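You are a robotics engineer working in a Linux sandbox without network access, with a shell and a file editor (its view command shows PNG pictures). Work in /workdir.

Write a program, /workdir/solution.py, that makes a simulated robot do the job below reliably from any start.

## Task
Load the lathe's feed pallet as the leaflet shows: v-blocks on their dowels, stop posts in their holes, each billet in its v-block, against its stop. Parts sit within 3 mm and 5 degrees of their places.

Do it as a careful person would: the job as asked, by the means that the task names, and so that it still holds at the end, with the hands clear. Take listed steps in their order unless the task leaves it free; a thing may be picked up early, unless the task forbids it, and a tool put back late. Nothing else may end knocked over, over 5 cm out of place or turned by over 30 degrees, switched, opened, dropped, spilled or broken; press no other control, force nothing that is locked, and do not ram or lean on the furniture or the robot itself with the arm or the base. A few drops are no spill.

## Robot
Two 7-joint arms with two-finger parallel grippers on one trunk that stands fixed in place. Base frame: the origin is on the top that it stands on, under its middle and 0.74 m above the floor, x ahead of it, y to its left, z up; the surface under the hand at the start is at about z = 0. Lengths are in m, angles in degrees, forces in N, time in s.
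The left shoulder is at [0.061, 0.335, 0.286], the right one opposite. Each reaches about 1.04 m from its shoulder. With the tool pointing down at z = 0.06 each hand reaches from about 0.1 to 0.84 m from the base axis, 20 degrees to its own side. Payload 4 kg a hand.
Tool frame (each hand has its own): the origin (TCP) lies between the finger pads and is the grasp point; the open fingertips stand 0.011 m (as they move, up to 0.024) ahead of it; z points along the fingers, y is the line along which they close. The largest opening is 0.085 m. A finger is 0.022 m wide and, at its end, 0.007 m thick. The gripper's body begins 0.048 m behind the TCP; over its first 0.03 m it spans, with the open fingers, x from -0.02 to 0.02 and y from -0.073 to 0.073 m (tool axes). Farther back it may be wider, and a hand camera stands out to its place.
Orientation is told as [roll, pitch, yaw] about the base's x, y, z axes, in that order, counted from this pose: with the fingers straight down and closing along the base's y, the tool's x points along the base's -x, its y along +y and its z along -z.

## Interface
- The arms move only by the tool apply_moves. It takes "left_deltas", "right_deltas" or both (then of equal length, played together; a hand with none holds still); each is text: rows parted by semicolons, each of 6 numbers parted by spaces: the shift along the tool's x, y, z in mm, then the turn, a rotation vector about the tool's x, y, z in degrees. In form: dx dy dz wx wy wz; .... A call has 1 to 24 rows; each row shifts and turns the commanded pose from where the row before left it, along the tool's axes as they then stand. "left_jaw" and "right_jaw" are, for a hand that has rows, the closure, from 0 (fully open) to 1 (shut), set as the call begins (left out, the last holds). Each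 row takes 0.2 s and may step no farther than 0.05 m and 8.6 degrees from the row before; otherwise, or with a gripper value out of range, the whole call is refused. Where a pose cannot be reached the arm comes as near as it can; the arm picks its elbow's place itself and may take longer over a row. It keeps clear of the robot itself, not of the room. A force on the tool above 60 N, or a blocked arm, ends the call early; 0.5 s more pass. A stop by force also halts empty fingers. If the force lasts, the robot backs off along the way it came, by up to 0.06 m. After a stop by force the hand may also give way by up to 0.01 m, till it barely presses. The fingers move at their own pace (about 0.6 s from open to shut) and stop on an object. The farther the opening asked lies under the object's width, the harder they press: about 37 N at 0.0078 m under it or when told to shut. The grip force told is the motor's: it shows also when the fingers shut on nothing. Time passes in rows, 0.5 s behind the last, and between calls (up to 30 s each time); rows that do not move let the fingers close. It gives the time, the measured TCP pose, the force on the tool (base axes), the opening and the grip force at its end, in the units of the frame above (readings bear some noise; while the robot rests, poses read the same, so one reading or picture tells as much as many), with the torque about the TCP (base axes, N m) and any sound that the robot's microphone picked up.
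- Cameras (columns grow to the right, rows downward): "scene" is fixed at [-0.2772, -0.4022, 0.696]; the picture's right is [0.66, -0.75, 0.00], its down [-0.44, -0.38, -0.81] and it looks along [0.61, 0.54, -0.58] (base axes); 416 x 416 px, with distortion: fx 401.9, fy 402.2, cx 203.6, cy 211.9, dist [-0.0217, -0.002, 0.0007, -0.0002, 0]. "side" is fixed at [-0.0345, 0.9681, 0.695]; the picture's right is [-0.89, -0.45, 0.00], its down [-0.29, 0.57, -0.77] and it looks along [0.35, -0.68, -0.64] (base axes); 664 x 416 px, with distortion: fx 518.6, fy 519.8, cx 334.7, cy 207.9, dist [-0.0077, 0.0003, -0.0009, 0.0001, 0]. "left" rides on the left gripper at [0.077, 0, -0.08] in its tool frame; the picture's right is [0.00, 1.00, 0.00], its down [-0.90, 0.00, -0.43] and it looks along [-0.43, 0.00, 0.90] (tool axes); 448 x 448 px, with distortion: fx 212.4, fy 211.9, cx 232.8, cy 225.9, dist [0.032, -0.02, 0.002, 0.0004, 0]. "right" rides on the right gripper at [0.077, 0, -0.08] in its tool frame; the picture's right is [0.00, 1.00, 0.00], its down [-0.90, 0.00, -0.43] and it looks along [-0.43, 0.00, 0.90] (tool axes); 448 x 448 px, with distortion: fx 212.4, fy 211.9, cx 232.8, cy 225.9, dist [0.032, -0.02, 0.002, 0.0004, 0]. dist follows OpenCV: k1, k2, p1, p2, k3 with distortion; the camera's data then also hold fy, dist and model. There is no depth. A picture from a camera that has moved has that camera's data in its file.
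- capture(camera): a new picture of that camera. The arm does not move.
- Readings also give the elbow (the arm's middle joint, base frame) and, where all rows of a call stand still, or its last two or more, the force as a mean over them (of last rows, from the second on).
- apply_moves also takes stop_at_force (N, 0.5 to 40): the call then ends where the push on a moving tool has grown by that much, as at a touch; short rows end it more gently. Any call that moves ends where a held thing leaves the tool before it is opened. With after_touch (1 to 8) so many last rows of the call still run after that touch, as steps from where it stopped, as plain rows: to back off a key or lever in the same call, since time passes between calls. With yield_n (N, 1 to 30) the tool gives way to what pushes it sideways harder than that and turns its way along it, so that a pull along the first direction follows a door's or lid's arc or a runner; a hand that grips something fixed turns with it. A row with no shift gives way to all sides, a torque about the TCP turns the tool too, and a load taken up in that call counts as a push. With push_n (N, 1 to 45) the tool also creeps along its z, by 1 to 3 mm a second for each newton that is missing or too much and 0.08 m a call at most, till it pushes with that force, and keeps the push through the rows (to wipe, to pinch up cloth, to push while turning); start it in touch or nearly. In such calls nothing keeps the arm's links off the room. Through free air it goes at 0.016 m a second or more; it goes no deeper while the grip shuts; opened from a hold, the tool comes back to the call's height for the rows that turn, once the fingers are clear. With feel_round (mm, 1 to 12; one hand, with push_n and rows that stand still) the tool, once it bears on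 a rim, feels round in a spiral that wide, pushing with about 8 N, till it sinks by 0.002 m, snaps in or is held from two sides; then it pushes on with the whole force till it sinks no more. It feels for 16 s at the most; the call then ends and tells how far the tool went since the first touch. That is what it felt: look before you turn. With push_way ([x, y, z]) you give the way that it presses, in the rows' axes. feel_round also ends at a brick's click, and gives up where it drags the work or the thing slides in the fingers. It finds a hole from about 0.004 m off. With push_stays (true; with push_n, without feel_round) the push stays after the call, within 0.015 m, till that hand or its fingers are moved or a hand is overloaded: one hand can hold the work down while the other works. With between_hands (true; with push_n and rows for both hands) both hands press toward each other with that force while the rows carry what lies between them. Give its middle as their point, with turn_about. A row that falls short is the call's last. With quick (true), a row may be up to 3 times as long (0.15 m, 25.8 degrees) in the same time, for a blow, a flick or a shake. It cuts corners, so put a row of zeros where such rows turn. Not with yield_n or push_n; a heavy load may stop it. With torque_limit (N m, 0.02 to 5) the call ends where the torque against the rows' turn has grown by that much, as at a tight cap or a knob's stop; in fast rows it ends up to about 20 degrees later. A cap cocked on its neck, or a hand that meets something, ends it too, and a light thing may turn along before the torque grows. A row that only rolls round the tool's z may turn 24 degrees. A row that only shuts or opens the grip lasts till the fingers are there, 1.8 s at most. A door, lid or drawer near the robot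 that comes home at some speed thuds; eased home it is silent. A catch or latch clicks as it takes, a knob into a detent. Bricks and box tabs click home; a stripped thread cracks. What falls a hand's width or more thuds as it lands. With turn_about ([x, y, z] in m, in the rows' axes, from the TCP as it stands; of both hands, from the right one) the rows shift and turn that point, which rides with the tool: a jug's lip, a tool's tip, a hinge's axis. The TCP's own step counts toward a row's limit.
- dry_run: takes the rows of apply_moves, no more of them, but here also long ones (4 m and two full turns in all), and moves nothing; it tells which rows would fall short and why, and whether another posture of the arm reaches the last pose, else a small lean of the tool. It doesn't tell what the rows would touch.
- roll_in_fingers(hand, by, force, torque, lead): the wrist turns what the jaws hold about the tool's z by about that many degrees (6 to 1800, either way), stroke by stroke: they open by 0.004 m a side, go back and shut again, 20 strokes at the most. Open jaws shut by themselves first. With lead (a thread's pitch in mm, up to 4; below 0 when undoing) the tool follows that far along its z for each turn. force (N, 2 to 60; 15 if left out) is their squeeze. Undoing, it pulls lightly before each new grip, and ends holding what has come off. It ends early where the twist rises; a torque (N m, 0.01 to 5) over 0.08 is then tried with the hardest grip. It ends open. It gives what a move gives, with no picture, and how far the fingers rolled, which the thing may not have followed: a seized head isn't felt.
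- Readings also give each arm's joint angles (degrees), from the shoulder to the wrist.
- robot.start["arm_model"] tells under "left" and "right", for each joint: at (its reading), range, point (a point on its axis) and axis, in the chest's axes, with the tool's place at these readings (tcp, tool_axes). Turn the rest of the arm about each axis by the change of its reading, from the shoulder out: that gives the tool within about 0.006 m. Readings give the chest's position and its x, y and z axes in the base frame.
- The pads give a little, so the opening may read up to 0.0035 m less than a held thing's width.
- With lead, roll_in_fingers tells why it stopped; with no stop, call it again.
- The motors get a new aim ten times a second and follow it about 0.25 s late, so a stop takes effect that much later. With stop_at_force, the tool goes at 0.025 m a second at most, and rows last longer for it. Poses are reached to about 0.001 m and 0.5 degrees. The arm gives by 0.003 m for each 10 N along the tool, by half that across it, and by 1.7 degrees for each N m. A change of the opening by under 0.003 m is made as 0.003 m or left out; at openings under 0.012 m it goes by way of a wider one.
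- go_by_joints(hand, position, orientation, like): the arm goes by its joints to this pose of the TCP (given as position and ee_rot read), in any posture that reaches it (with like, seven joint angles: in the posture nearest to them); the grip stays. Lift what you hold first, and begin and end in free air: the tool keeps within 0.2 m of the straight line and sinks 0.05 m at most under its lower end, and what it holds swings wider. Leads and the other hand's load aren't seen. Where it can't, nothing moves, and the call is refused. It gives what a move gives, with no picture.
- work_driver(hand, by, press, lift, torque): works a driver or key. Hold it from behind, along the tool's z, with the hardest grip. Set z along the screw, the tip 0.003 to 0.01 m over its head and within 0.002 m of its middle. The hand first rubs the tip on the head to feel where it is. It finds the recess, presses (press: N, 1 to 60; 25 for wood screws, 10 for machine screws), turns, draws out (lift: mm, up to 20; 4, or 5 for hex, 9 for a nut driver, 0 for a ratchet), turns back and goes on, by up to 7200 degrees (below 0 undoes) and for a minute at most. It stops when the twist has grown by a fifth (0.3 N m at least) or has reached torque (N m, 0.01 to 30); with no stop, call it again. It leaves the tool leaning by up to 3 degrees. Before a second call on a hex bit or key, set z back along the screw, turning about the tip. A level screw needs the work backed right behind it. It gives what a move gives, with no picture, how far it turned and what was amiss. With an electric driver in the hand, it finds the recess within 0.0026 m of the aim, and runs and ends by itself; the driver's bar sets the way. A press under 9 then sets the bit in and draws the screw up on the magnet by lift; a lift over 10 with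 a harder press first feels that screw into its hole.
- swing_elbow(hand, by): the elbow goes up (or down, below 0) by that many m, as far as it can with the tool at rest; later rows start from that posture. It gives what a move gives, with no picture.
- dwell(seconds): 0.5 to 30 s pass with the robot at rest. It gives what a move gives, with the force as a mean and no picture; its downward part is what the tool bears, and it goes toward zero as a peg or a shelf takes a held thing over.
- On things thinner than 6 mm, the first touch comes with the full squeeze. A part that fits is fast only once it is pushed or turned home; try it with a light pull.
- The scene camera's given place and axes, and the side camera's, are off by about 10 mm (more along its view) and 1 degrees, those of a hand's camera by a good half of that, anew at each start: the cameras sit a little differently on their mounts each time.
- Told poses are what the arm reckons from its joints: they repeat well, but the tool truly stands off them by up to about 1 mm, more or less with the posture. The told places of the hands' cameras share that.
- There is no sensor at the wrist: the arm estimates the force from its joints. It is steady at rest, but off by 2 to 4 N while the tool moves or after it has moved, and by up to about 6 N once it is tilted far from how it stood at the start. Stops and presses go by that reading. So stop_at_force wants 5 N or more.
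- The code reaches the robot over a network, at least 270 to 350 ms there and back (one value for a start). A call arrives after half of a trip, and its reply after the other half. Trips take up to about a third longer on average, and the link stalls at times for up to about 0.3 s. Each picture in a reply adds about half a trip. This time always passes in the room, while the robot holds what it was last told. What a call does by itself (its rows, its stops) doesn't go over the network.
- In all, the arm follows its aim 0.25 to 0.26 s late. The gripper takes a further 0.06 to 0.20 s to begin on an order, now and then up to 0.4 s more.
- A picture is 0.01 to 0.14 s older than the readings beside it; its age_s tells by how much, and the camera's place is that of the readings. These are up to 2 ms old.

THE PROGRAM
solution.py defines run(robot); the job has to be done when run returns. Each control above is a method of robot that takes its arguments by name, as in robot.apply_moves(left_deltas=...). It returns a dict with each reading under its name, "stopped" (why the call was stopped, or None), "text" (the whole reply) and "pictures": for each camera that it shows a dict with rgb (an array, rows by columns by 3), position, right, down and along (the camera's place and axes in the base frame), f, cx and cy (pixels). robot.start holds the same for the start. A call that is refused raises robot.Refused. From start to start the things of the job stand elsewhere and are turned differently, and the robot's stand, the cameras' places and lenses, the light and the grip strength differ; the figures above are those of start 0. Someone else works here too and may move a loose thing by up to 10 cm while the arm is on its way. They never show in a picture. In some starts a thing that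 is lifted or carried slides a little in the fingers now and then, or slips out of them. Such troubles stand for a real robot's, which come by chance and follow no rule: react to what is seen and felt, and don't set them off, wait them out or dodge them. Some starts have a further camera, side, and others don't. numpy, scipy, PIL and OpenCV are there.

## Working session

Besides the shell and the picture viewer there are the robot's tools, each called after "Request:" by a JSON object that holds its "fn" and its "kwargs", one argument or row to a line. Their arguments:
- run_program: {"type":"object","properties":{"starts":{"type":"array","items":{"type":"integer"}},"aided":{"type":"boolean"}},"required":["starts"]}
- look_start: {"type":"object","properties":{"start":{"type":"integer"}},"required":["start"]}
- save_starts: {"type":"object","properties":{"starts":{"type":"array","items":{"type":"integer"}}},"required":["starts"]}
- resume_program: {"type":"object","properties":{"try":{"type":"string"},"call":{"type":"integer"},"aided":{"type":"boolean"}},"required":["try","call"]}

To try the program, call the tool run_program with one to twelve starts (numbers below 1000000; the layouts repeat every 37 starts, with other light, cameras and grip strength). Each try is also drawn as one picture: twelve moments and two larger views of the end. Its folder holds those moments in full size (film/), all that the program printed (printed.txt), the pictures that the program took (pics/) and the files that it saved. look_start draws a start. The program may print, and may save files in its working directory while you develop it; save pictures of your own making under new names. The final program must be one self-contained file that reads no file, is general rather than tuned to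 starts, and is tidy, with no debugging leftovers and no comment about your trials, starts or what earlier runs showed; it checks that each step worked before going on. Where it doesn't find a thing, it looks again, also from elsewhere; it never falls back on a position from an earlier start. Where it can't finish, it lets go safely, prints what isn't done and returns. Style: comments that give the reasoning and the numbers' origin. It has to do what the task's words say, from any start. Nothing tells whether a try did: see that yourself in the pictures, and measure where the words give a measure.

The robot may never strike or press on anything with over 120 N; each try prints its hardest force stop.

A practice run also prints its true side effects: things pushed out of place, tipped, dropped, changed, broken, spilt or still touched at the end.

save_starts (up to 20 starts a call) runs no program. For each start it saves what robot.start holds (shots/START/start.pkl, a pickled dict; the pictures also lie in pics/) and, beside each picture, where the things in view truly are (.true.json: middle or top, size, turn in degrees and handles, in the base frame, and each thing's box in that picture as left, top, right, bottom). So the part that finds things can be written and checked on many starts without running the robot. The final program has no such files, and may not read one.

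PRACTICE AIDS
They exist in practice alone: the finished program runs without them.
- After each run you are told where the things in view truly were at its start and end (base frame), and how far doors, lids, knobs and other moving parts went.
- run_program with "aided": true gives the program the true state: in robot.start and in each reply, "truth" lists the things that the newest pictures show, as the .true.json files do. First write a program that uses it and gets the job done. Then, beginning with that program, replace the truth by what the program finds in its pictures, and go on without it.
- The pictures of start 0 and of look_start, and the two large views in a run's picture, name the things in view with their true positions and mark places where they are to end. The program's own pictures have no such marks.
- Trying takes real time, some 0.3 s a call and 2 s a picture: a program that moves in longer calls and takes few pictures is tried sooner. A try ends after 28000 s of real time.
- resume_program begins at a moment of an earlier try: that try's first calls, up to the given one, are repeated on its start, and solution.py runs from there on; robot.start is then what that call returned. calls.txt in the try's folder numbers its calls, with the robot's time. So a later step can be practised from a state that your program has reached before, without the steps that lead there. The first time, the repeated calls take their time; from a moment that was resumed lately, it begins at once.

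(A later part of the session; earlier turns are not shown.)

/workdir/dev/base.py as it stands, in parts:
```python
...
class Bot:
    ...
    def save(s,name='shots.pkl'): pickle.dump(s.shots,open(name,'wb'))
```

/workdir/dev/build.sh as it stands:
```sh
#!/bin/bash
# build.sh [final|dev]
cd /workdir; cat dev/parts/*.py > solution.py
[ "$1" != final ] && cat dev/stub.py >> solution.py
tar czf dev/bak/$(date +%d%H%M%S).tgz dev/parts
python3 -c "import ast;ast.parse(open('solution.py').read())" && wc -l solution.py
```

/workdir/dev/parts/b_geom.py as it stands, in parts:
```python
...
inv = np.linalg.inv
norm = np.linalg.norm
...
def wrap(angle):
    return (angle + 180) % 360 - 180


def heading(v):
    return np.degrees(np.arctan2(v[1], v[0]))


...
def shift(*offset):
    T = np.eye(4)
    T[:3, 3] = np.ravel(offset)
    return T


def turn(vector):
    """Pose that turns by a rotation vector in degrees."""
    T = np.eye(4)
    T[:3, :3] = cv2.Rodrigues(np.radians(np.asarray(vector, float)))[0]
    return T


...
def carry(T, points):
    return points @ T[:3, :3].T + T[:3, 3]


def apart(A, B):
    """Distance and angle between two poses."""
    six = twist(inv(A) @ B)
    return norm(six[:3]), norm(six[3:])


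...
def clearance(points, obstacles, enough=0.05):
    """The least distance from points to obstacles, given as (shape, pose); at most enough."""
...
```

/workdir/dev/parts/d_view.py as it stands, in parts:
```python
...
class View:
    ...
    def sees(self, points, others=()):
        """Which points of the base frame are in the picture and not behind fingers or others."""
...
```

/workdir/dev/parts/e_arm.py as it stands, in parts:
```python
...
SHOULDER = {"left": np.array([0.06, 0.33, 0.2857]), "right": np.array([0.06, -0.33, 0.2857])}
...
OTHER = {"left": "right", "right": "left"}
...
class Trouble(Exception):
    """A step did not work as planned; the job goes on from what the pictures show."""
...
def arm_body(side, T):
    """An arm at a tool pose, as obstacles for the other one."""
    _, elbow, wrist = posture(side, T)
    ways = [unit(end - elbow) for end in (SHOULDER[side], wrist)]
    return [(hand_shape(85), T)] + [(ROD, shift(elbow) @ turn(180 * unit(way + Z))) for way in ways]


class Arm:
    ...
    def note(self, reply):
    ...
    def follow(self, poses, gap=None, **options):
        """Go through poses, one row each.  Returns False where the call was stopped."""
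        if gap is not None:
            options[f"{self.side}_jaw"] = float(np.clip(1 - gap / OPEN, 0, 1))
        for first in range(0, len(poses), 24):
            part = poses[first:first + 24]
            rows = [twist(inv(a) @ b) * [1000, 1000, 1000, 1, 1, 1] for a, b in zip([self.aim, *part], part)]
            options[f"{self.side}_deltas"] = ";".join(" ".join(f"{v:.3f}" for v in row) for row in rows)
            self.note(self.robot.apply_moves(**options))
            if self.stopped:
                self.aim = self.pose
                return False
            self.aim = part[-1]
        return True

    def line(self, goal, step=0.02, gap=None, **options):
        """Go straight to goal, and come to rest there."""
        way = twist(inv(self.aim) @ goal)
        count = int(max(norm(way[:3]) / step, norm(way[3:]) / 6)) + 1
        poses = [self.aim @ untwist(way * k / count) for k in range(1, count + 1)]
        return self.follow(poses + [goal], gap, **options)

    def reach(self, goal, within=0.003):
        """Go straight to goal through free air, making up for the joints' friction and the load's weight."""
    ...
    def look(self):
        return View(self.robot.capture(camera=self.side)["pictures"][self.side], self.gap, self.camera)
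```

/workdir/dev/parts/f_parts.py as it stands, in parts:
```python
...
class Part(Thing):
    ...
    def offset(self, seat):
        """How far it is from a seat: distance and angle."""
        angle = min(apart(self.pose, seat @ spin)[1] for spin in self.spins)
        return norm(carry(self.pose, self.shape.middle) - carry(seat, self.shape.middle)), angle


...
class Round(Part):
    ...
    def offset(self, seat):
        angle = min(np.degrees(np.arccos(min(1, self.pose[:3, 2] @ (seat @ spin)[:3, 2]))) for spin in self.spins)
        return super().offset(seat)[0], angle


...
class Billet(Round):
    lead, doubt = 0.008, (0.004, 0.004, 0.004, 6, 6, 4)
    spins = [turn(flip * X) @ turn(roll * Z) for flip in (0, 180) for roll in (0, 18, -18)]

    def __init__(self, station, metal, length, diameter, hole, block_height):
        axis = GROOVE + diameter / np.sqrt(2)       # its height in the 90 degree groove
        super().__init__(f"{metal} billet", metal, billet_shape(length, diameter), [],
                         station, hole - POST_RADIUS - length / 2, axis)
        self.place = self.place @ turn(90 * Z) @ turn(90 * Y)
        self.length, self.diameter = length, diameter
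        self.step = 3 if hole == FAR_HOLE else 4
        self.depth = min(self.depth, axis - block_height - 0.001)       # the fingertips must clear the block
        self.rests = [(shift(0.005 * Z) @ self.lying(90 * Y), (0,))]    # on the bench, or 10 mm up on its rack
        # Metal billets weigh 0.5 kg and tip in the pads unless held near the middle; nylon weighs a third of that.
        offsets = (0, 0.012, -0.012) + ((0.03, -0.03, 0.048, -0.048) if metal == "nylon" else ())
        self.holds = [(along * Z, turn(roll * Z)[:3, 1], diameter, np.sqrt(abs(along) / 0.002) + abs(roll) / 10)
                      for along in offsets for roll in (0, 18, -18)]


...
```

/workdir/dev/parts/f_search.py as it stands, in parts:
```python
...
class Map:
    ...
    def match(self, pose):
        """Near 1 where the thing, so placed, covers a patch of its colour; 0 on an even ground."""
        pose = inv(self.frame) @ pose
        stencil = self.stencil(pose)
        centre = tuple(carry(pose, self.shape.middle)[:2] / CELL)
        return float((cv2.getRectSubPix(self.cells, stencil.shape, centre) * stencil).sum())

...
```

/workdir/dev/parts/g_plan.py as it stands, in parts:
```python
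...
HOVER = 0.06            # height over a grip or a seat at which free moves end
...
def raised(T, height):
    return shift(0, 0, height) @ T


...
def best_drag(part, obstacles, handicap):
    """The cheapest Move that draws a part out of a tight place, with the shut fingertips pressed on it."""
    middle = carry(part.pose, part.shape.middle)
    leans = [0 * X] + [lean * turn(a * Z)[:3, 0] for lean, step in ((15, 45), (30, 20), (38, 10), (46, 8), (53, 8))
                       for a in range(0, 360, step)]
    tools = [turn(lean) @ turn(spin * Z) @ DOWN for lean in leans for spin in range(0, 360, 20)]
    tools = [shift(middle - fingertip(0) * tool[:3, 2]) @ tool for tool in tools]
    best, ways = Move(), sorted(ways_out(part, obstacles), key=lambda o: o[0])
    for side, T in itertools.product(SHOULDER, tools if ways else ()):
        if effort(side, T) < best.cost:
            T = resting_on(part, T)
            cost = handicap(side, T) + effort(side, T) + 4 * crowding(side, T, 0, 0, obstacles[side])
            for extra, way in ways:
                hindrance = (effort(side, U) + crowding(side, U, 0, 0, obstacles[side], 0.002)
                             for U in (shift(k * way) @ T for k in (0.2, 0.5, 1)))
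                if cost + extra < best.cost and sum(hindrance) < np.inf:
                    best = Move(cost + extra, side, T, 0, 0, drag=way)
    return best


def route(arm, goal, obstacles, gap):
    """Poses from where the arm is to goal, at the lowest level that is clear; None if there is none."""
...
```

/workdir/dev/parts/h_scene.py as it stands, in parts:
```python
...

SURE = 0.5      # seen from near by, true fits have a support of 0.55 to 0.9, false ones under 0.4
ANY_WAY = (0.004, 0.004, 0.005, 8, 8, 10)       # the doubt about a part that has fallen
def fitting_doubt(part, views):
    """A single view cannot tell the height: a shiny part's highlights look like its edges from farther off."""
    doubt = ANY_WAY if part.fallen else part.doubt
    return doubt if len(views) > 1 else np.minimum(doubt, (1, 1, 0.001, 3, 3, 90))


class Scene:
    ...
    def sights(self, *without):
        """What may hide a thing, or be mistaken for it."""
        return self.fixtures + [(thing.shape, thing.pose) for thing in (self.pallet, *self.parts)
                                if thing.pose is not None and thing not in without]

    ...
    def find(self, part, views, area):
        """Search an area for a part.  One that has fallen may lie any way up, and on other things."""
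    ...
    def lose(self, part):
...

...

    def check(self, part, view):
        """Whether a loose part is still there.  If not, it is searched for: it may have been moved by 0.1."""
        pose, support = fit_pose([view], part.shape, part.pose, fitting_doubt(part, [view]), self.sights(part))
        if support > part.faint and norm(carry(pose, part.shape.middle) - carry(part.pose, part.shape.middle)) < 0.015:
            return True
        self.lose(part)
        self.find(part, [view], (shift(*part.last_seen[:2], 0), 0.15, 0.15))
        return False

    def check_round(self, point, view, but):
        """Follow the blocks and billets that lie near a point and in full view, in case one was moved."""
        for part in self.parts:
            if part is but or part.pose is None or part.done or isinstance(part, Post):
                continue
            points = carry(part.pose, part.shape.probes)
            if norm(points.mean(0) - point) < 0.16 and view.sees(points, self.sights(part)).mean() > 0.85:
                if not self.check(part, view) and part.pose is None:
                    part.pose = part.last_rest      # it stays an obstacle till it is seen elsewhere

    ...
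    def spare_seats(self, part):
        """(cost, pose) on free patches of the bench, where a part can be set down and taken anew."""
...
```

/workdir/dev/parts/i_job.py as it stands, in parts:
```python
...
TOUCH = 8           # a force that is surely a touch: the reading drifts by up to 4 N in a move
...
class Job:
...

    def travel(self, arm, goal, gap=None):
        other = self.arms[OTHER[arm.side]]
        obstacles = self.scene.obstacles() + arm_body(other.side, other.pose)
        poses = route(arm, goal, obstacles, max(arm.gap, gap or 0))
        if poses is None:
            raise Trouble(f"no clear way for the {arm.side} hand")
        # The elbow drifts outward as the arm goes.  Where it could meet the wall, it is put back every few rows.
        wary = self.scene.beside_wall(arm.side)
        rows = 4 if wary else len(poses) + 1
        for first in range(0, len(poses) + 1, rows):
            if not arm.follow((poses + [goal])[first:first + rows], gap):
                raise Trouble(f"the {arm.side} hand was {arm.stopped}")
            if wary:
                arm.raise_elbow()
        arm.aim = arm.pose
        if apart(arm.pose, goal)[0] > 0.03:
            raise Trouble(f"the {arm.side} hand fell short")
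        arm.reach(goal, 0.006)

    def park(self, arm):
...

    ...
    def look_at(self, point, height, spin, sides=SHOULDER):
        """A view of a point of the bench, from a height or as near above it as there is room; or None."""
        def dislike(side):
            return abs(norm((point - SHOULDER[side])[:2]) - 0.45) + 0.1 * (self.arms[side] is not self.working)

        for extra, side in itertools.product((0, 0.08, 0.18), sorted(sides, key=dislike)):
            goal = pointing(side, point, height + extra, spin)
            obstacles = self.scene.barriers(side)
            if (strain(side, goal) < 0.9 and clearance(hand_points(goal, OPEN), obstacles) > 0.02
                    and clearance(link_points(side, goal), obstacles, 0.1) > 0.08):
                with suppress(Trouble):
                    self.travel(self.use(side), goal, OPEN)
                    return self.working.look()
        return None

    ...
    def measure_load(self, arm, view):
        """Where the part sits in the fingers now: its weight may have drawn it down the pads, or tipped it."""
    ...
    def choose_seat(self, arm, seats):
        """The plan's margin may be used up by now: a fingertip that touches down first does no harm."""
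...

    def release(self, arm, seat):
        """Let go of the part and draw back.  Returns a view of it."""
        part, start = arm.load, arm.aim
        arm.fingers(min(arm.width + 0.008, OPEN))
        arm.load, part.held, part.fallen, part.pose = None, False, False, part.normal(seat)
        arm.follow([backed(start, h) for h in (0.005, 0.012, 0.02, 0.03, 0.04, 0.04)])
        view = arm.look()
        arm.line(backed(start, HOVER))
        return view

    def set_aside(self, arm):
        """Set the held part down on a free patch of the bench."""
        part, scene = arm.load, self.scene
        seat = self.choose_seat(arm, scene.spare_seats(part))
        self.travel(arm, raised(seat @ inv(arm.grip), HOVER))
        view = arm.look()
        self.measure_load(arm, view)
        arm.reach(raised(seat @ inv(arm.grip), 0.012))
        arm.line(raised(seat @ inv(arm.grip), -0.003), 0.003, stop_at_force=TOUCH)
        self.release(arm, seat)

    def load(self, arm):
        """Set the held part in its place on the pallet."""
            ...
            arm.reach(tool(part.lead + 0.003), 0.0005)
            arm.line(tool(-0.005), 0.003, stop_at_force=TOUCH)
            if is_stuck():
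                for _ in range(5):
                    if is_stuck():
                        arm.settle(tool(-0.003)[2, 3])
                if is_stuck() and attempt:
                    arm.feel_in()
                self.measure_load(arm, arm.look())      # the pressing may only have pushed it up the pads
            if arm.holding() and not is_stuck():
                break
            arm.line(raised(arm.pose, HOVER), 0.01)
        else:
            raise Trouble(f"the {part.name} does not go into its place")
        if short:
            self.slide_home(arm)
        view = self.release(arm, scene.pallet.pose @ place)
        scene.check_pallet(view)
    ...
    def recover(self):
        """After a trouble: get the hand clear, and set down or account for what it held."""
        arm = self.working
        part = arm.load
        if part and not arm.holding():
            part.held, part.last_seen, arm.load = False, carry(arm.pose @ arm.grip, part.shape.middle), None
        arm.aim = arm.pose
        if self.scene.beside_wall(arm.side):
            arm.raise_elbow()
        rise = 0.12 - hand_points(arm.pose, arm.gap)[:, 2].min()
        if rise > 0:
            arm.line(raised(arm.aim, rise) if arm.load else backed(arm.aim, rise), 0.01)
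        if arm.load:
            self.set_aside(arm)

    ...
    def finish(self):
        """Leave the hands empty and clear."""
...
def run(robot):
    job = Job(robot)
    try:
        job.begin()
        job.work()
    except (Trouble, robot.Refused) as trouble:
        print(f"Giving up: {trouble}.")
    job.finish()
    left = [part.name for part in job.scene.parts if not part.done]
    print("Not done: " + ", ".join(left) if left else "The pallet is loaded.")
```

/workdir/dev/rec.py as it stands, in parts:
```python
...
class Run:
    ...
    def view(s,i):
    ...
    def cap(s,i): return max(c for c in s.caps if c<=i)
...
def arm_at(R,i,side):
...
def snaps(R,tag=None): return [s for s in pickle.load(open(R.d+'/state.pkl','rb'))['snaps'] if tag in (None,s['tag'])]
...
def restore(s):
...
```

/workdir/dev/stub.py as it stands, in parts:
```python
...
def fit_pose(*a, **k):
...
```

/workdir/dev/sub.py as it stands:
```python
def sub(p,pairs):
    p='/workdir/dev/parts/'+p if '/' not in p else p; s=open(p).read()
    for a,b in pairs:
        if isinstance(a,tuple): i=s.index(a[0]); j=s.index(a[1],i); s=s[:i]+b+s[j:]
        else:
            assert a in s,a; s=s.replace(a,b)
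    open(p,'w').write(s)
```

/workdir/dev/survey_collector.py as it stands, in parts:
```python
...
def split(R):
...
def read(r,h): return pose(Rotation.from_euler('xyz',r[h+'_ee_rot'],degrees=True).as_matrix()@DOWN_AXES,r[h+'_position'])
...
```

View /workdir/dev/a.png

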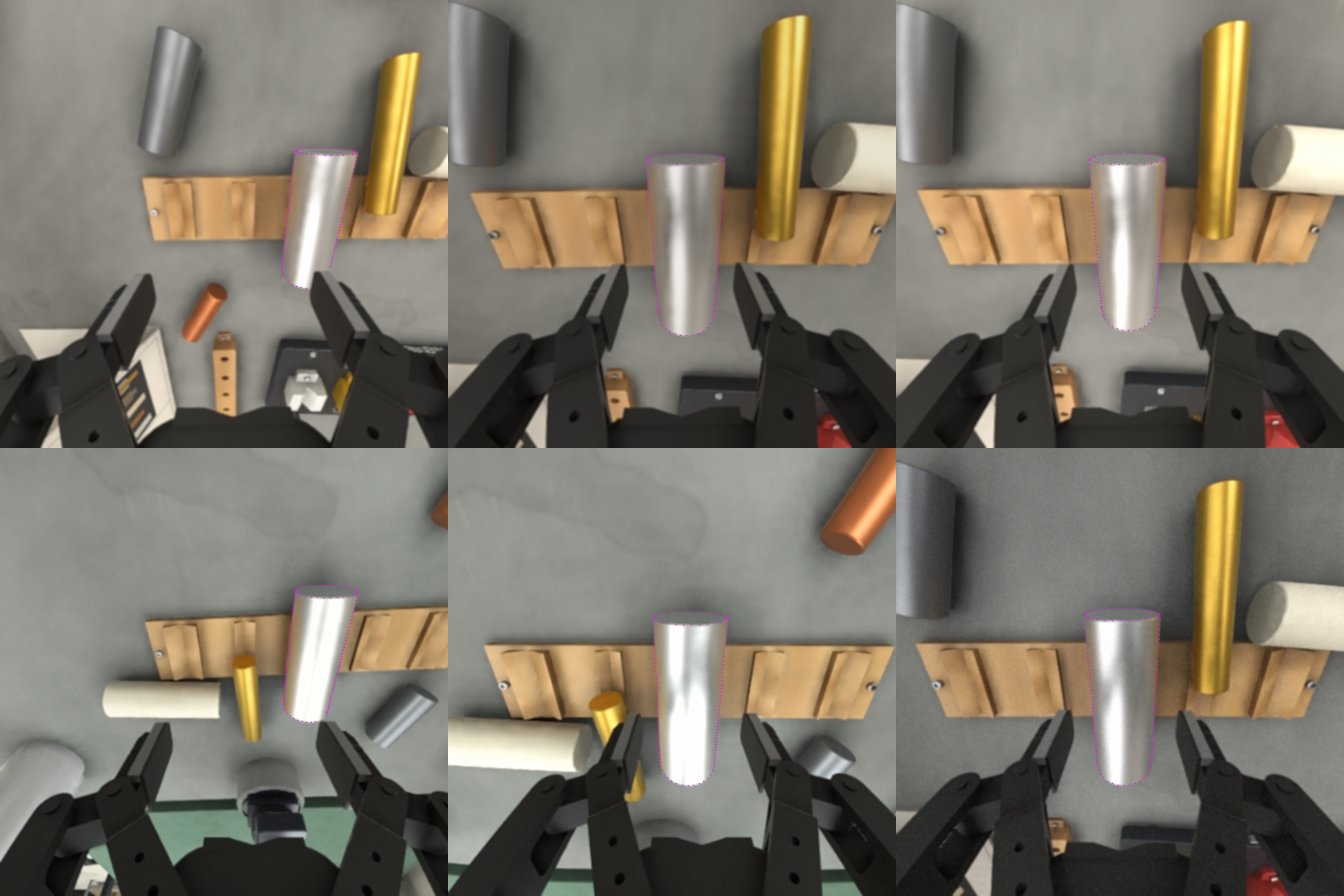

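```bash
cd /workdir && python3 - <<'EOF'
import sys; sys.path.insert(0,'dev')
from sub import sub
sub('h_scene.py',[('''        pose, support = fit_pose([view], part.shape, part.pose, fitting_doubt(part, [view]), self.sights(part))
        if support > part.faint and norm(carry(pose, part.shape.middle) - carry(part.pose, part.shape.middle)) < 0.015:
            return True
''','''        middle = carry(part.pose, part.shape.middle)
        for doubt in (fitting_doubt(part, [view]), ANY_WAY):
            pose, support = fit_pose([view], part.shape, part.pose, doubt, self.sights(part))
            if support > part.faint and norm(carry(pose, part.shape.middle) - middle) < 0.015:
                return True
''')])
sub('f_parts.py',[('''    lead, doubt = 0.008, (0.004, 0.004, 0.004, 6, 6, 4)
''','''    lead, doubt = 0.008, (0.004, 0.004, 0.004, 6, 6, 4)
    faint = 0.43        # aluminium mirrors a grey bench
''')])
sub('i_job.py',[('''    def travel(self, arm, goal, gap=None):
        other = self.arms[OTHER[arm.side]]
        obstacles = self.scene.obstacles() + arm_body(other.side, other.pose)
        poses = route(arm, goal, obstacles, max(arm.gap, gap or 0))
''','''    def way(self, arm, goal, gap=None):
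        other = self.arms[OTHER[arm.side]]
        return route(arm, goal, self.scene.obstacles() + arm_body(other.side, other.pose), max(arm.gap, gap or 0))

    def travel(self, arm, goal, gap=None):
        poses = self.way(arm, goal, gap)
'''),
('''        part, scene = arm.load, self.scene
        seat = self.choose_seat(arm, scene.spare_seats(part))
''','''        seats = self.scene.spare_seats(arm.load)
        while not self.way(arm, raised((seat := self.choose_seat(arm, seats)) @ inv(arm.grip), HOVER)):
            seats = [option for option in seats if apart(option[1], seat)[0] > 0.07]
'''),
('''        view = arm.look()
        self.measure_load(arm, view)
        arm.reach(raised(seat @ inv(arm.grip), 0.012))''','''        self.measure_load(arm, arm.look())
        arm.reach(raised(seat @ inv(arm.grip), 0.012))''')])
EOF
cat > dev/x.py <<'EOF'
exec(open('/workdir/dev/rec.py').read())
for r in ('024_start190','024_start264'):
  R=Run(r); c=int([l for l in R.log if 'ASIDE' in l][0].split()[0])
  S,p=restore([s for s in snaps(R,'plan') if s['call']<=c][-1]); A=arm_at(R,c,'left'); O=arm_at(R,c,'right')
  G=arm_at(R,c-1,'left').pose; A.load,A.grip,A.width=p,inv(G)@p.pose,.048; p.pose=None
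  J=Job.__new__(Job); J.scene=S; J.arms=dict(left=A,right=O); seats=S.spare_seats(p)
  while not J.way(A, raised((seat := J.choose_seat(A, seats)) @ inv(A.grip), HOVER)):
     print('no way',seat[:3,3]); seats = [o for o in seats if apart(o[1], seat)[0] > 0.07]
  print('ok',seat[:3,3])
# how well do absent parts score?  test every billet at the place it has left
import random
sc=[]
for r in ('025_start190','025_start338','020_start29','020_start33','020_start60','019_start4','019_start21'):
  R=Run(r); SN=snaps(R,'plan'); S,_=restore(SN[0]); first=[p.pose for p in S.parts]
  for k,p in enumerate(S.parts):
    if not isinstance(p,Billet) or first[k] is None: continue
    sn=[s for s in SN if s['part']==k][-1]; S,p=restore(sn); v=R.view(R.cap(sn['call']))
    for d in (.02,.035,.05,.08):
      for a in (0,45,90):
        start=shift(carry(turn(a*Z),p.pose[:3,2]*d))@p.pose; best=0
        for doubt in (fitting_doubt(p,[v]),ANY_WAY):
          pose,sup=fit_pose([v],p.shape,start,doubt,S.sights(p))
          if norm(pose[:3,3]-start[:3,3])<.015 and norm(pose[:3,3]-p.pose[:3,3])>.006: best=max(best,sup)
        sc.append((d,a,best))
sc=np.array(sc)
for d in (.02,.035,.05,.08): print(d,[(a,int((m:=sc[(sc[:,0]==d)&(sc[:,1]==a),2]).size),int((m>.43).sum()),int((m>.5).sum()),int((m>.6).sum())) for a in (0,45,90)])
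EOF
python3 dev/x.py
```

```text
no way [ 0.3 -0.3  0. ]
ok [0.33 0.24 0.  ]
no way [ 0.3 -0.3  0. ]
ok [0.32 0.24 0.  ]
0.02 [(0, 35, 22, 20, 9), (45, 35, 11, 8, 4), (90, 35, 12, 3, 1)]
0.035 [(0, 35, 15, 9, 4), (45, 35, 7, 6, 2), (90, 35, 12, 7, 6)]
0.05 [(0, 35, 12, 4, 2), (45, 35, 11, 7, 2), (90, 35, 14, 8, 6)]
0.08 [(0, 35, 4, 2, 0), (45, 35, 8, 1, 0), (90, 35, 5, 3, 2)]
```

```bash
cd /workdir && cat > dev/x.py <<'EOF'
exec(open('/workdir/dev/rec.py').read())
sc=[]; tr=[]
for r in ('025_start190','025_start338','025_start301','020_start29','020_start33','020_start60','019_start4','019_start21','019_start1','019_start25'):
  R=Run(r); SN=snaps(R,'plan')
  for k in range(10,15):
    sn=[s for s in SN if s['part']==k][-1]; S,p=restore(sn); caps=[c for c in R.caps if c<=sn['call']][-2:]; V=[R.view(c) for c in caps]
    for d in (0,.02,.035,.05,.08):
      for a in (0,45,90,135,180,270) if d else (0,):
        start=shift(carry(turn(a*Z),p.pose[:3,2]*d))@p.pose; pts=carry(start,p.shape.probes)
        if d and (min(v.sees(pts,S.sights(p)).mean() for v in V)<.7 or clearance(pts,S.sights(p))<0): continue
        row=[]
        for v in V:
          for doubt in (fitting_doubt(p,[v]),ANY_WAY):
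            pose,sup=fit_pose([v],p.shape,start,doubt,S.sights(p))
            row.append(sup if norm(pose[:3,3]-start[:3,3])<.015 and (not d or norm(pose[:3,3]-p.pose[:3,3])>.006) else 0)
        sc.append((d,a,*row,k))
sc=np.array(sc); np.save('/tmp/sc.npy',sc)
for d in (0,.02,.035,.05,.08):
 for nm,ax in (('along',np.isin(sc[:,1],(0,180))),('other',~np.isin(sc[:,1],(0,180)))):
  m=sc[(sc[:,0]==d)&ax]
  one=np.minimum(m[:,2],m[:,4]); two=np.minimum(m[:,2:4].max(1),m[:,4:6].max(1))
  print(d,nm,len(m),'pinned',[int((one>t).sum()) for t in (.43,.46,.5,.55)],'either',[int((two>t).sum()) for t in (.43,.46,.5,.55)])
EOF
python3 dev/x.py
```

```text
0 along 50 pinned [50, 50, 50, 48] either [50, 50, 50, 49]
0 other 0 pinned [0, 0, 0, 0] either [0, 0, 0, 0]
0.02 along 98 pinned [40, 34, 25, 19] either [58, 46, 37, 24]
0.02 other 196 pinned [21, 13, 8, 5] either [42, 27, 17, 7]
0.035 along 95 pinned [28, 23, 17, 9] either [38, 27, 19, 10]
0.035 other 151 pinned [10, 8, 6, 2] either [17, 12, 8, 7]
0.05 along 91 pinned [20, 7, 3, 1] either [21, 10, 3, 1]
0.05 other 86 pinned [3, 2, 0, 0] either [6, 4, 0, 0]
0.08 along 72 pinned [0, 0, 0, 0] either [1, 1, 0, 0]
0.08 other 107 pinned [1, 0, 0, 0] either [3, 2, 1, 0]
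```

```bash
cd /workdir && cat > dev/x2.py <<'EOF'
exec(open('/workdir/dev/rec.py').read())
seen=set()
for d in sorted(glob.glob('runs/01[2-9]*')+glob.glob('runs/02*')):
  if not glob.glob(d+'/calls.pkl'): continue
  C=pickle.load(open(d+'/calls.pkl','rb')); last={}; touched=set()
  for i,(n,k,rep) in enumerate(C):
    for s in SHOULDER:
      if s+'_position' in rep:
        for nm,(c,y) in last.items():
          if norm(np.array(rep[s+'_position'])-c)<.05 and 'pallet' not in nm: touched.add(nm)
    for t in rep.get('truth') or []:
      nm=t['name']
      if 'post' in nm or nm in touched: continue
      c=np.array(t['centre'])
      if nm in last and norm(c-last[nm][0])>.006 and (d.split('_')[1],nm) not in seen:
        seen.add((d.split('_')[1],nm)); dv=c-last[nm][0]
        print(d[5:],i,nm,'%.0f mm'%(norm(dv)*1e3),'dir rel %.0f'%wrap(heading(dv)-last[nm][1]),'turn %.0f'%wrap(t['yaw']-last[nm][1]))
      last[nm]=(c,t['yaw'])
EOF
python3 dev/x2.py
```

```text
012_start2 138 white v-block 56 mm dir rel 135 turn 18
017_start12 127 yellow v-block 63 mm dir rel 5 turn -4
017_start9 52 blue v-block 70 mm dir rel 113 turn 3
018_start14 283 nylon billet 79 mm dir rel 136 turn -68
018_start16 133 white v-block 87 mm dir rel 126 turn 3
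018_start17 287 nylon billet 76 mm dir rel -14 turn -11
019_start14 71 green v-block 79 mm dir rel 68 turn -3
019_start19 128 yellow v-block 52 mm dir rel -20 turn 6
019_start21 70 green v-block 68 mm dir rel 8 turn 7
019_start21 317 nylon billet 60 mm dir rel -44 turn 0
019_start25 315 nylon billet 59 mm dir rel 123 turn 0
019_start27 51 blue v-block 98 mm dir rel 140 turn -1
019_start4 361 copper billet 47 mm dir rel -153 turn 23
020_start58 313 nylon billet 60 mm dir rel -43 turn 0
020_start60 305 nylon billet 60 mm dir rel -160 turn 0
020_start62 312 nylon billet 60 mm dir rel -147 turn 0
021_start79 69 yellow v-block 87 mm dir rel -100 turn -2
023_start116 380 brass billet 33 mm dir rel -9 turn -2
023_start190 90 blue v-block 56 mm dir rel -161 turn -4
024_start5 74 yellow v-block 61 mm dir rel -32 turn 2
```

```bash
cd /workdir && python3 - <<'EOF'
import sys; sys.path.insert(0,'dev')
from sub import sub
sub('h_scene.py',[(('    def check(self, part, view):','    def check_round'),'''    def showing(self, part, view):
        """The support that a view gives to a part within 15 mm of where it is thought to be."""
        fits = [fit_pose([view], part.shape, part.pose, doubt, self.sights(part))
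                for doubt in (fitting_doubt(part, [view]), ANY_WAY)]
        return max(support * (part.offset(pose)[0] < 0.015) for pose, support in fits)

    def check(self, part, view):
        """Whether a loose part is still there.  If not, it is searched for: it may have been moved by 0.1.

        A billet that was moved along its axis still fits its old place fairly well, so the places are compared.
        """
        start, support = part.pose, self.showing(part, view)
        if support > (0.8 if isinstance(part, Billet) else part.faint):
            return True
        self.lose(part)
        found = self.find(part, [view], (shift(*part.last_seen[:2], 0), 0.15, 0.15))
        moved = found and part.offset(start)[0] > 0.008 and self.showing(part, view) > support + 0.03
        if moved or support <= part.faint:
            return False
        part.pose = start
        return True

''')])
EOF
cat > dev/x.py <<'EOF'
exec(open('/workdir/dev/rec.py').read())
sc=[]; rs=('025_start190','025_start338','025_start301','020_start29','020_start33','020_start60','019_start4','019_start21','019_start1','019_start25')
for r in rs[int(sys.argv[1])::2]:
  R=Run(r); SN=snaps(R,'plan')
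  for k in range(10,15):
    sn=[s for s in SN if s['part']==k][-1]; S,p=restore(sn); caps=[c for c in R.caps if c<=sn['call']][-2:]; V=[R.view(c) for c in caps]; true=p.pose
    for d,a in ((0,0),(-.005,0),(.02,0),(.033,189),(.033,45),(.05,10),(.05,200)):
        start=shift(carry(turn(a*Z),true[:3,2]*d))@true if d>=0 else shift(.001,-.003,d)@true; pts=carry(start,p.shape.probes)
        if d>0 and (min(v.sees(pts,S.sights(p)).mean() for v in V)<.7 or clearance(pts,S.sights(p))<0): continue
        p.pose=start; t0=time.time()
        there=all(S.check(p,v) for v in V)
        sc.append((d,there,p.pose is None,0 if p.pose is None else p.offset(true)[0]>.012,time.time()-t0))
        if there!=(d<=0): print(r,p.name,d,a,there,None if p.pose is None else p.offset(true),flush=True)
sc=np.array(sc,float)
for d in (0,-.005,.02,.033,.05): m=sc[sc[:,0]==d]; print(d,len(m),'there,lost,wrong',m[:,1:4].sum(0),'%.1fs'%m[:,4].mean())
EOF
export OMP_NUM_THREADS=1; python3 dev/x.py 0 > /tmp/o0 & python3 dev/x.py 1 > /tmp/o1; wait; cat /tmp/o0 /tmp/o1; cat dev/parts/f_search.py
```

```text
0 25 there,lost,wrong [25.  0.  0.] 0.5s
-0.005 25 there,lost,wrong [25.  0.  0.] 0.6s
0.02 23 there,lost,wrong [0. 1. 0.] 0.4s
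0.033 45 there,lost,wrong [0. 2. 2.] 0.4s
0.05 40 there,lost,wrong [0. 2. 2.] 0.4s
0 25 there,lost,wrong [25.  0.  0.] 0.5s
-0.005 25 there,lost,wrong [25.  0.  0.] 0.6s
0.02 25 there,lost,wrong [0. 0. 1.] 0.4s
0.033 46 there,lost,wrong [0. 0. 3.] 0.4s
0.05 43 there,lost,wrong [0. 0. 5.] 0.4s
# ------------------------------------------------------------------- finding

# Ranges of log(red/green), log(green/blue) and log(brightness), each counted from the bench
# top's own, which takes out the light and the camera's colour cast.  Bare metal mirrors the
# grey bench, so it is told by its stripes instead: by how it differs from its surroundings.
COLOURS = {
    "pallet": ((-0.12, 0.08), (-0.25, 0.02), (-1.3, -0.2)),
    "wood": ((0.12, 0.45), (0.15, 0.6), (-0.6, 0.7)),
    "blue": ((-1.2, -0.22), (-1.2, -0.28), (-2, 2)),
    "green": ((-1.5, -0.35), (0.2, 1.0), (-2, 2)),
    "red": ((0.6, 2.0), (-0.2, 0.3), (-2, 2)),
    "yellow": ((-0.05, 0.45), (0.6, 3.0), (-2, 2)),
    "white": ((-0.08, 0.08), (-0.08, 0.1), (0.2, 2)),
    "brass": ((-0.02, 0.4), (0.35, 2.0), (-2, 2)),
    "copper": ((0.28, 0.8), (0.15, 0.7), (-2, 2)),
    "nylon": ((-0.06, 0.1), (-0.04, 0.16), (0.25, 2)),
    "aluminium": ((-0.09, 0.09), (-0.12, 0.08), (-1, 2)),
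    "steel": ((-0.12, 0.09), (-0.2, 0.06), (-1.2, 1)),
}
BARE_METAL = ("aluminium", "steel")
CELL = 0.004


class Map:
    """Pictures laid onto a level plane, so that things show in their true size and from all sides at once.

    An area is a level frame and the half lengths of a rectangle about its origin.
    Each cell tells, from 0 to 1, how far the views agree that it has the thing's colour.
    """

    def __init__(self, thing, views, area, height, others):
        self.shape = thing.shape
        self.frame = area[0] @ shift(-area[1], -area[2], 0)
        xs, ys = np.meshgrid(*(np.arange(0, 2 * half, CELL) for half in area[1:]))
        points = carry(self.frame, np.c_[xs.ravel(), ys.ravel(), np.full(xs.size, height)])
        low, high = np.array(COLOURS[thing.colour]).T
        total, cover = np.zeros(xs.shape), 0.02
        for view in views:
            local = carry(inv(view.eye), points)
            uv = view.pixels(local).reshape(*xs.shape, 2)
            # near and steep sight counts most
            weight = (view.eye[2, 3] - height) ** 2 / norm(local, axis=1) ** 3 * (local[:, 2] > 0.02)
            weight = weight.reshape(xs.shape) * sample(view.open_pixels(others), uv)
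            rgb = sample(view.rgb, uv)
            tone = tones(rgb) - view.camera.bench
            tone[rgb.min(2) > 235] = (0, 0, 0.5)        # where the picture burns out, it is white
            fits = np.clip(0.5 + np.minimum(tone - low, high - tone) / (0.05, 0.05, 0.15), 0, 1).prod(2)
            if thing.colour in BARE_METAL:
                level = np.where(weight > 0, np.clip(128 + 80 * tone[..., 2], 0, 255), 128).astype(np.uint8)
                above = (level.astype(float) - cv2.medianBlur(level, 25)) / 80
                # a shadow is only dark; metal has a highlight within its width
                fits *= np.clip(abs(above) / 0.15 - 0.3, 0, 1) * np.clip(maximum_filter(fits * above, 7) / 0.2, 0, 1)
            total, cover = total + weight * fits, cover + weight
        self.cells = (total / cover).astype(np.float32)

    def stencil(self, pose):
        """Weights that average over the footprint, less the average over a band round it."""
        half = int(self.shape.radius / CELL) + 8
        inside = np.zeros((2 * half + 1, 2 * half + 1), np.uint8)
        for solid in self.shape.solids:
            corners = (solid - self.shape.middle) @ pose[:2, :3].T / CELL + half
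            cv2.fillConvexPoly(inside, cv2.convexHull(np.rint(corners).astype(np.int32)), 1)
        band = cv2.dilate(inside, np.ones((9, 9))) - cv2.dilate(inside, np.ones((3, 3)))
        return inside / inside.sum() - band / band.sum()

    def match(self, pose):
        """Near 1 where the thing, so placed, covers a patch of its colour; 0 on an even ground."""
        pose = inv(self.frame) @ pose
        stencil = self.stencil(pose)
        centre = tuple(carry(pose, self.shape.middle)[:2] / CELL)
        return float((cv2.getRectSubPix(self.cells, stencil.shape, centre) * stencil).sum())

    def spots(self, rest, count):
        """The poses that match best, for a thing that lies as in rest, turned any way."""
        turns = [turn(yaw * Z) @ rest for yaw in np.arange(0, 360, 4 if self.shape.radius > 0.1 else 10)]
        stencils = [self.stencil(pose) for pose in turns[:len(turns) // 2]]
        matches = np.array([cv2.filter2D(self.cells, -1, s, borderType=cv2.BORDER_CONSTANT) for s in stencils])
        best = matches.max(0)
        tops = np.argwhere((best == maximum_filter(best, 9)) & (best > max(0.12, 0.6 * best.max())))
        spots = []
        for row, column in sorted(tops, key=lambda top: -best[tuple(top)])[:count]:
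            pose = turns[matches[:, row, column].argmax()]
            middle = carry(pose, self.shape.middle)
            spots.append(self.frame @ shift(column * CELL - middle[0], row * CELL - middle[1], 0) @ pose)
        return spots


def tones(rgb):
    red, green, blue = np.moveaxis(np.log(rgb + 4), -1, 0)
    return np.stack([red - green, green - blue, (red + green + blue) / 3], axis=-1)


def bench_tones(views):
    """The tones of the bench top: it fills most of the ground before the robot."""
    points = box(np.arange(0.05, 0.6, 0.02), np.arange(-0.25, 0.5, 0.02), (0,))
    seen = np.vstack([tones(sample(v.rgb, v.project(points[v.sees(points)])[None]))[0] for v in views])
    return np.median(seen[(cdist(seen[::10], seen) < 0.1).sum(1).argsort()[-20:] * 10], axis=0)


def best_views(views, shape, pose, others, count, least=0.2):
    """The views that show most of a thing, and largest."""
    points = carry(pose, shape.probes)
    worth = [v.sees(points, others).mean() ** 3 / norm(v.eye[:3, 3] - pose[:3, 3]) for v in views]
    return [views[k] for k in np.argsort(worth)[::-1][:count] if worth[k] > least]


def search(thing, views, area, others, rests, doubt, sights=3, possible=lambda pose: True):
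    """Where a thing most likely is, by its colour and its edges together; None if nowhere.

    rests are the ways it may lie, each with the turns that its footprint cannot tell apart.
    The score is the edges' support times the colour's match: true finds have 0.3 to 0.8.
    """
    best = (0.22, None)
    for rest, yaws in rests:
        ground = Map(thing, views, area, carry(rest, thing.shape.middle)[2], others)
        for spot in ground.spots(rest, 3):
            near = best_views(views, thing.shape, spot, others, sights)
            pivot = shift(carry(spot, thing.shape.middle))
            for yaw in yaws if near else ():
                pose, support = fit_pose(near, thing.shape, pivot @ turn(yaw * Z) @ inv(pivot) @ spot, doubt, others)
                if possible(pose):
                    best = max(best, (support * ground.match(pose), pose), key=lambda found: found[0])
    return best

/workdir/dev/parts/f_parts.py:68: RuntimeWarning: invalid value encountered in arccos
  angle = min(np.degrees(np.arccos(min(1, self.pose[:3, 2] @ (seat @ spin)[:3, 2]))) for spin in self.spins)
/workdir/dev/parts/f_parts.py:68: RuntimeWarning: invalid value encountered in arccos
  angle = min(np.degrees(np.arccos(min(1, self.pose[:3, 2] @ (seat @ spin)[:3, 2]))) for spin in self.spins)
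```

```bash
cd /workdir && python3 - <<'EOF'
import sys; sys.path.insert(0,'dev')
from sub import sub
sub('f_parts.py',[('''        angle = min(np.degrees(np.arccos(min(1, self.pose[:3, 2] @ (seat @ spin)[:3, 2]))) for spin in self.spins)
        return super().offset(seat)[0], angle
''','''        cosine = max(self.pose[:3, 2] @ (seat @ spin)[:3, 2] for spin in self.spins)
        return super().offset(seat)[0], np.degrees(np.arccos(np.clip(cosine, -1, 1)))
''')])
EOF
sed -n '1,/^def fit_pose/p' dev/parts/d_view.py; dev/build.sh final; awk 'length>120{print FILENAME": "FNR": "length}' solution.py; python3 -m pyflakes solution.py 2>&1 | head; python3 - <<'EOF'
import ast,re
src=open('/workdir/solution.py').read(); t=ast.parse(src)
names=set()
for n in ast.walk(t):
    if isinstance(n,(ast.FunctionDef,ast.ClassDef)): names.add(n.name)
    if isinstance(n,ast.Name) and isinstance(n.ctx,ast.Store): names.add(n.id)
    if isinstance(n,ast.Attribute) and isinstance(n.ctx,ast.Store): names.add(n.attr)
    if isinstance(n,ast.alias): names.add(n.asname or n.name)
print([n for n in names if len(re.findall(r'\b'+re.escape(n)+r'\b',src))<2])
EOF
```

```text
# -------------------------------------------------------------------- seeing

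# The hand camera in the tool frame as the robot tells it; calibrate() finds the true offset.
CAMERA = shift(0.0772, 0, -0.080) @ turn(-25.52 * Y) @ turn(90 * Z)


class Camera:
    """What is learnt about a hand camera; its views share it, so that it holds for older ones too."""

    def __init__(self):
        self.mount = CAMERA             # its pose in the tool frame
        self.bench = np.zeros(3)        # the bench top's tones in its pictures


class View:
    """A hand camera's picture, with where the hand stood."""

    def __init__(self, picture, gap, camera):
        told = shift(picture["position"])
        axes = np.array([picture[k] for k in ("right", "down", "along")], float).T
        told[:3, :3] = Rotation.from_matrix(axes).as_matrix()
        self.hand = told @ inv(CAMERA)
        self.camera = camera
        self.fingers = finger_shape(round(gap * 1000))
        self.focal = np.array([picture["f"], picture.get("fy", picture["f"])])
        self.centre = np.array([picture["cx"], picture["cy"]])
        self.dist = np.array(picture.get("dist", np.zeros(5)), float)
        self.rgb = cv2.GaussianBlur(np.asarray(picture["rgb"], np.float32), (0, 0), 0.5)
        # The gripper's body fills the picture from 36 degrees under its middle on.
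        self.size = np.array([self.rgb.shape[1], min(self.rgb.shape[0], int(picture["cy"] + 0.73 * picture["f"]))])

    @property
    def eye(self):
        return self.hand @ self.camera.mount

    def pixels(self, points):
        """Where points of the camera's frame show."""
        x, y = (points[:, :2] / np.maximum(points[:, 2:], 1e-3)).T
        k1, k2, p1, p2, k3 = self.dist
        r = np.minimum(x * x + y * y, 2.5)          # the lens model holds only within the picture
        gain = 1 + r * (k1 + r * (k2 + r * k3))
        return self.centre + self.focal * np.c_[x * gain + 2 * p1 * x * y + p2 * (r + 2 * x * x),
                                                y * gain + 2 * p2 * x * y + p1 * (r + 2 * y * y)]

    def project(self, points):
        return self.pixels(carry(inv(self.eye), points))

    def sees(self, points, others=()):
        """Which points of the base frame are in the picture and not behind fingers or others."""
        uv = self.project(points)
        seen = ((uv > 3) & (uv < self.size - 4)).all(1)
        eye = self.eye[:3, 3]
        for shape, T in [(self.fingers, self.hand), *others]:
            # only sight lines that pass through the thing's bounding sphere need the exact test
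            toward, rays = carry(T, shape.middle) - eye, points - eye
            along = np.clip(rays @ toward / (rays * rays).sum(1), 0, 1)
            near = seen & (norm(rays * along[:, None] - toward, axis=1) < shape.radius + 0.002)
            if near.any():
                back = inv(T)
                seen[near] = ~shape.hides(carry(back, eye), carry(back, points[near]), 0.0012)
        return seen

    def open_pixels(self, others):
        """1 in the picture, but 0 on the fingers and on others."""
        mask = np.ones(self.size[::-1], np.uint8)
        for shape, T in [(self.fingers, self.hand), *others]:
            for skin in shape.skins:
                points = carry(inv(self.eye) @ T, skin)
                points = points[points[:, 2] > 0.1 * norm(points, axis=1)]      # those before the lens
                if len(points):
                    cv2.fillConvexPoly(mask, cv2.convexHull(self.pixels(points).astype(np.int32)), 0)
        return cv2.erode(mask, np.ones((5, 5)), borderValue=0).astype(np.float32)


def sample(image, uv):
    """Image values at positions given as an array of rows by columns by 2."""
    return cv2.remap(image, np.asarray(uv, np.float32), None, cv2.INTER_LINEAR, None, cv2.BORDER_REPLICATE)


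STEP = 0.5          # pixels between the samples across an edge
FEW = 15            # fewer visible edge points than this do not fix a pose


def edge_profiles(view, shape, placed, steps, others, reach):
    """Contrast across each visible model edge, and how each parameter would move that edge.

    placed is the shape's pose in the camera's frame; steps are the same after a
    small change of each parameter in turn.
    """
    eye = inv(placed)[:3, 3]
    edges = shape.outline(eye)
    edges = edges[~shape.hides(eye, edges[:, :3], -0.0005)]
    edges = edges[view.sees(carry(view.eye @ placed, edges[:, :3]), others)]
    if not len(edges):
        return np.empty((0, int(2 * reach / STEP) + 1)), np.empty((0, len(steps)))
    points = edges[:, :3]
    uv = view.pixels(carry(placed, points))
    along = unit(view.pixels(carry(placed, points + 1e-4 * edges[:, 3:6])) - uv)
    across = along[:, ::-1] * [1, -1]
    sign = np.sign(((view.pixels(carry(placed, points + 1e-4 * edges[:, 6:])) - uv) * across).sum(1))
    offsets = np.arange(-reach - 3.5, reach + 3.5 + STEP / 2, STEP)
    line = uv[:, None] + offsets[:, None] * across[:, None]
    colours = sum(sample(view.rgb, line + k * along[:, None]) for k in (-1, 0, 1)) / 3
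    # The rise over 2 pixels, less a share of the rise over 7, so that soft shadows and highlights drop out.
    rise = colours[:, 9:-5] - colours[:, 5:-9] - 0.22 * (colours[:, 14:] - colours[:, :-14])
    # Contrast is judged against the local brightness, so that dim and bright pictures read alike.
    contrast = norm(rise, axis=2) / (norm(colours, axis=2).mean(1, keepdims=True) + 60)
    contrast[sign[:, None] * rise.sum(2) < 0] = 0
    moves = np.array([((view.pixels(carry(T, points)) - uv) * across).sum(1) for T in steps]).T
    return contrast, moves


def strength(contrast):
    """0 for picture grain, near 1 for any real edge, so that no single edge outvotes the rest."""
    return contrast ** 2 / (contrast ** 2 + 0.035 ** 2)


def peaks(contrast):
    """Strength of the edges in each profile: 0 except where the contrast is greatest."""
    return np.where(contrast >= maximum_filter(contrast, (1, 3)), strength(contrast), 0)


def best_guesses(contrast, moves, x, spread):
    """The three best different steps from x: many random ones, each pulled onto its nearest edges."""
    votes, rows = peaks(contrast).astype(np.float32), np.arange(len(contrast))
    offsets = STEP * (np.arange(votes.shape[1], dtype=np.float32) - votes.shape[1] // 2)
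    tries = spread * np.random.default_rng(0).normal(size=(1500, len(x)))
    tries[0] = 0
    products = (moves[:, :, None] * moves[:, None]).reshape(len(moves), -1)
    for width, keep in ((max(2, offsets[-1] / 8), 150), (1.5, 60), (1.0, 30)):
        pulls = votes[:, None] * np.exp(-0.5 * ((offsets[:, None] - offsets) / width) ** 2)
        worth, nearest = pulls.max(2), offsets[pulls.argmax(2)]
        worth[:, [0, -1]] = 0
        for _ in range(3):
            index = np.clip(np.rint((tries @ moves.T - offsets[0]) / STEP), 0, len(offsets) - 1).astype(int)
            order = np.argsort(0.002 * ((x + tries) ** 2).sum(1) - worth[rows, index].mean(1))[:keep]
            weight, aim = worth[rows, index[order]] ** 2 / width ** 2, nearest[rows, index[order]]
            normal = (weight @ products).reshape(-1, len(x), len(x)) + np.eye(len(x))
            tries = np.linalg.solve(normal, ((weight * aim) @ moves - x)[..., None])[..., 0]
        shifts = tries @ moves.T
        twin = np.triu(cdist(shifts, shifts) < 0.7 * np.sqrt(len(moves)), 1).any(0)
        tries = tries[~twin]
    return tries[:3]


def fit_edges(views, shape, place, count, others=(), search=True):
    """Fit parameters so that the shape's edges fall on edges of the pictures.

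    place(parameters, view) is the shape's pose in that camera's frame.  The
    parameters are scaled so that 1 is their expected size.  Returns them and their
    support: the share of the visible edge points that found an edge, about 0.3 by chance.
    """
    def measure(x, reach):
        parts = [edge_profiles(v, shape, place(x, v), [place(x + 0.01 * e, v) for e in np.eye(count)],
                               others, reach) for v in views]
        return np.vstack([p[0] for p in parts]), np.vstack([p[1] for p in parts]) / 0.01

    def guesses(x, spread):
        moves = measure(x, 1)[1]
        if len(moves) < FEW:
            return []
        contrast, moves = measure(x, int(np.clip(2.5 * spread * np.median(norm(moves, axis=1)), 4, 30)))
        return list(x + best_guesses(contrast, moves, x, spread))

    def polish(x):
        for width in (1.2, 0.7, 0.5):
            contrast, moves = measure(x, 3)
            if len(moves) < FEW:
                return x, 0.0
            before, here, after = contrast[:, :-2], contrast[:, 1:-1], contrast[:, 2:]
            offset = STEP * (np.arange(here.shape[1]) + 1
                             + (after - before) / np.maximum(2 * (2 * here - before - after), 1e-6)) - 3
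            weight = peaks(contrast)[:, 1:-1]
            pick = (np.arange(len(here)), (weight / (1 + (offset / (2 * width)) ** 2)).argmax(1))
            offset, weight = np.clip(offset[pick], -4, 4), weight[pick]
            step = np.zeros(count)
            for _ in range(4):
                w = weight / (1 + ((offset - moves @ step) / width) ** 2) ** 2
                step = np.linalg.solve(moves.T @ (w[:, None] * moves) + np.eye(count), moves.T @ (w * offset) - x)
            x = x + step
        return x, np.mean(weight * np.exp(-((offset - moves @ step) / 1.3) ** 2))

    # The profiles hold only near where they were taken, so the search is repeated from its best result.
    fits = [polish(np.zeros(count))]
    for spread in (1.2, 0.5) if search else ():
        start = fits[0][0] if spread < 1 else np.zeros(count)
        fits += [polish(x) for x in guesses(start, spread)[:3 if spread > 1 else 1]]
        fits.sort(key=lambda fit: 0.002 * fit[0] @ fit[0] - fit[1])
    return fits[0]


def fit_pose(views, shape, start, doubt, others=(), search=True, axes=None):
1862 solution.py
python3.13: No module named pyflakes
['run']
```

```bash
cd /workdir && python3 - <<'EOF'
import sys; sys.path.insert(0,'dev')
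from sub import sub
sub('h_scene.py',[("SURE = 0.5      # seen from near by, true fits have a support of 0.55 to 0.9, false ones under 0.4","SURE = 0.5      # a support well over the 0.3 that stray edges give by chance")])
sub('f_search.py',[("    The score is the edges' support times the colour's match: true finds have 0.3 to 0.8.","    The score is the edges' support times the colour's match; it has to beat chance edges on a good match.")])
sub('e_arm.py',[('''            self.note(self.robot.apply_moves(**options))
''','''            try:
                self.note(self.robot.apply_moves(**options))
            except self.robot.Refused as refusal:
                raise Trouble(f"a move of the {self.side} hand was refused: {refusal}") from refusal
''')])
sub('i_job.py',[('''        arm = self.working
        if arm and arm.load:
            arm.line(raised(arm.aim, -arm.aim[2, 3]), 0.01, stop_at_force=TOUCH)
            self.release(arm, arm.pose @ arm.grip)
        if arm:
            with suppress(Trouble):
                self.park(arm)
''','''        arm = self.working
        if arm and arm.load:
            arm.line(raised(arm.aim, -arm.aim[2, 3]), 0.01, stop_at_force=TOUCH)
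            self.release(arm, arm.pose @ arm.grip)
        if arm:
            self.park(arm)
'''),
('''    job.finish()
''','''    with suppress(Trouble):
        job.finish()
''')])
EOF
dev/build.sh final; grep -n -i "trial\|start [0-9]\|earlier run\|debug\|truth\|pickle\|open(" solution.py; grep -n "print(" solution.py
```

```text
1865 solution.py
1841:                print(f"Trouble: {trouble}.")
1861:        print(f"Giving up: {trouble}.")
1865:    print("Not done: " + ", ".join(left) if left else "The pallet is loaded.")
```

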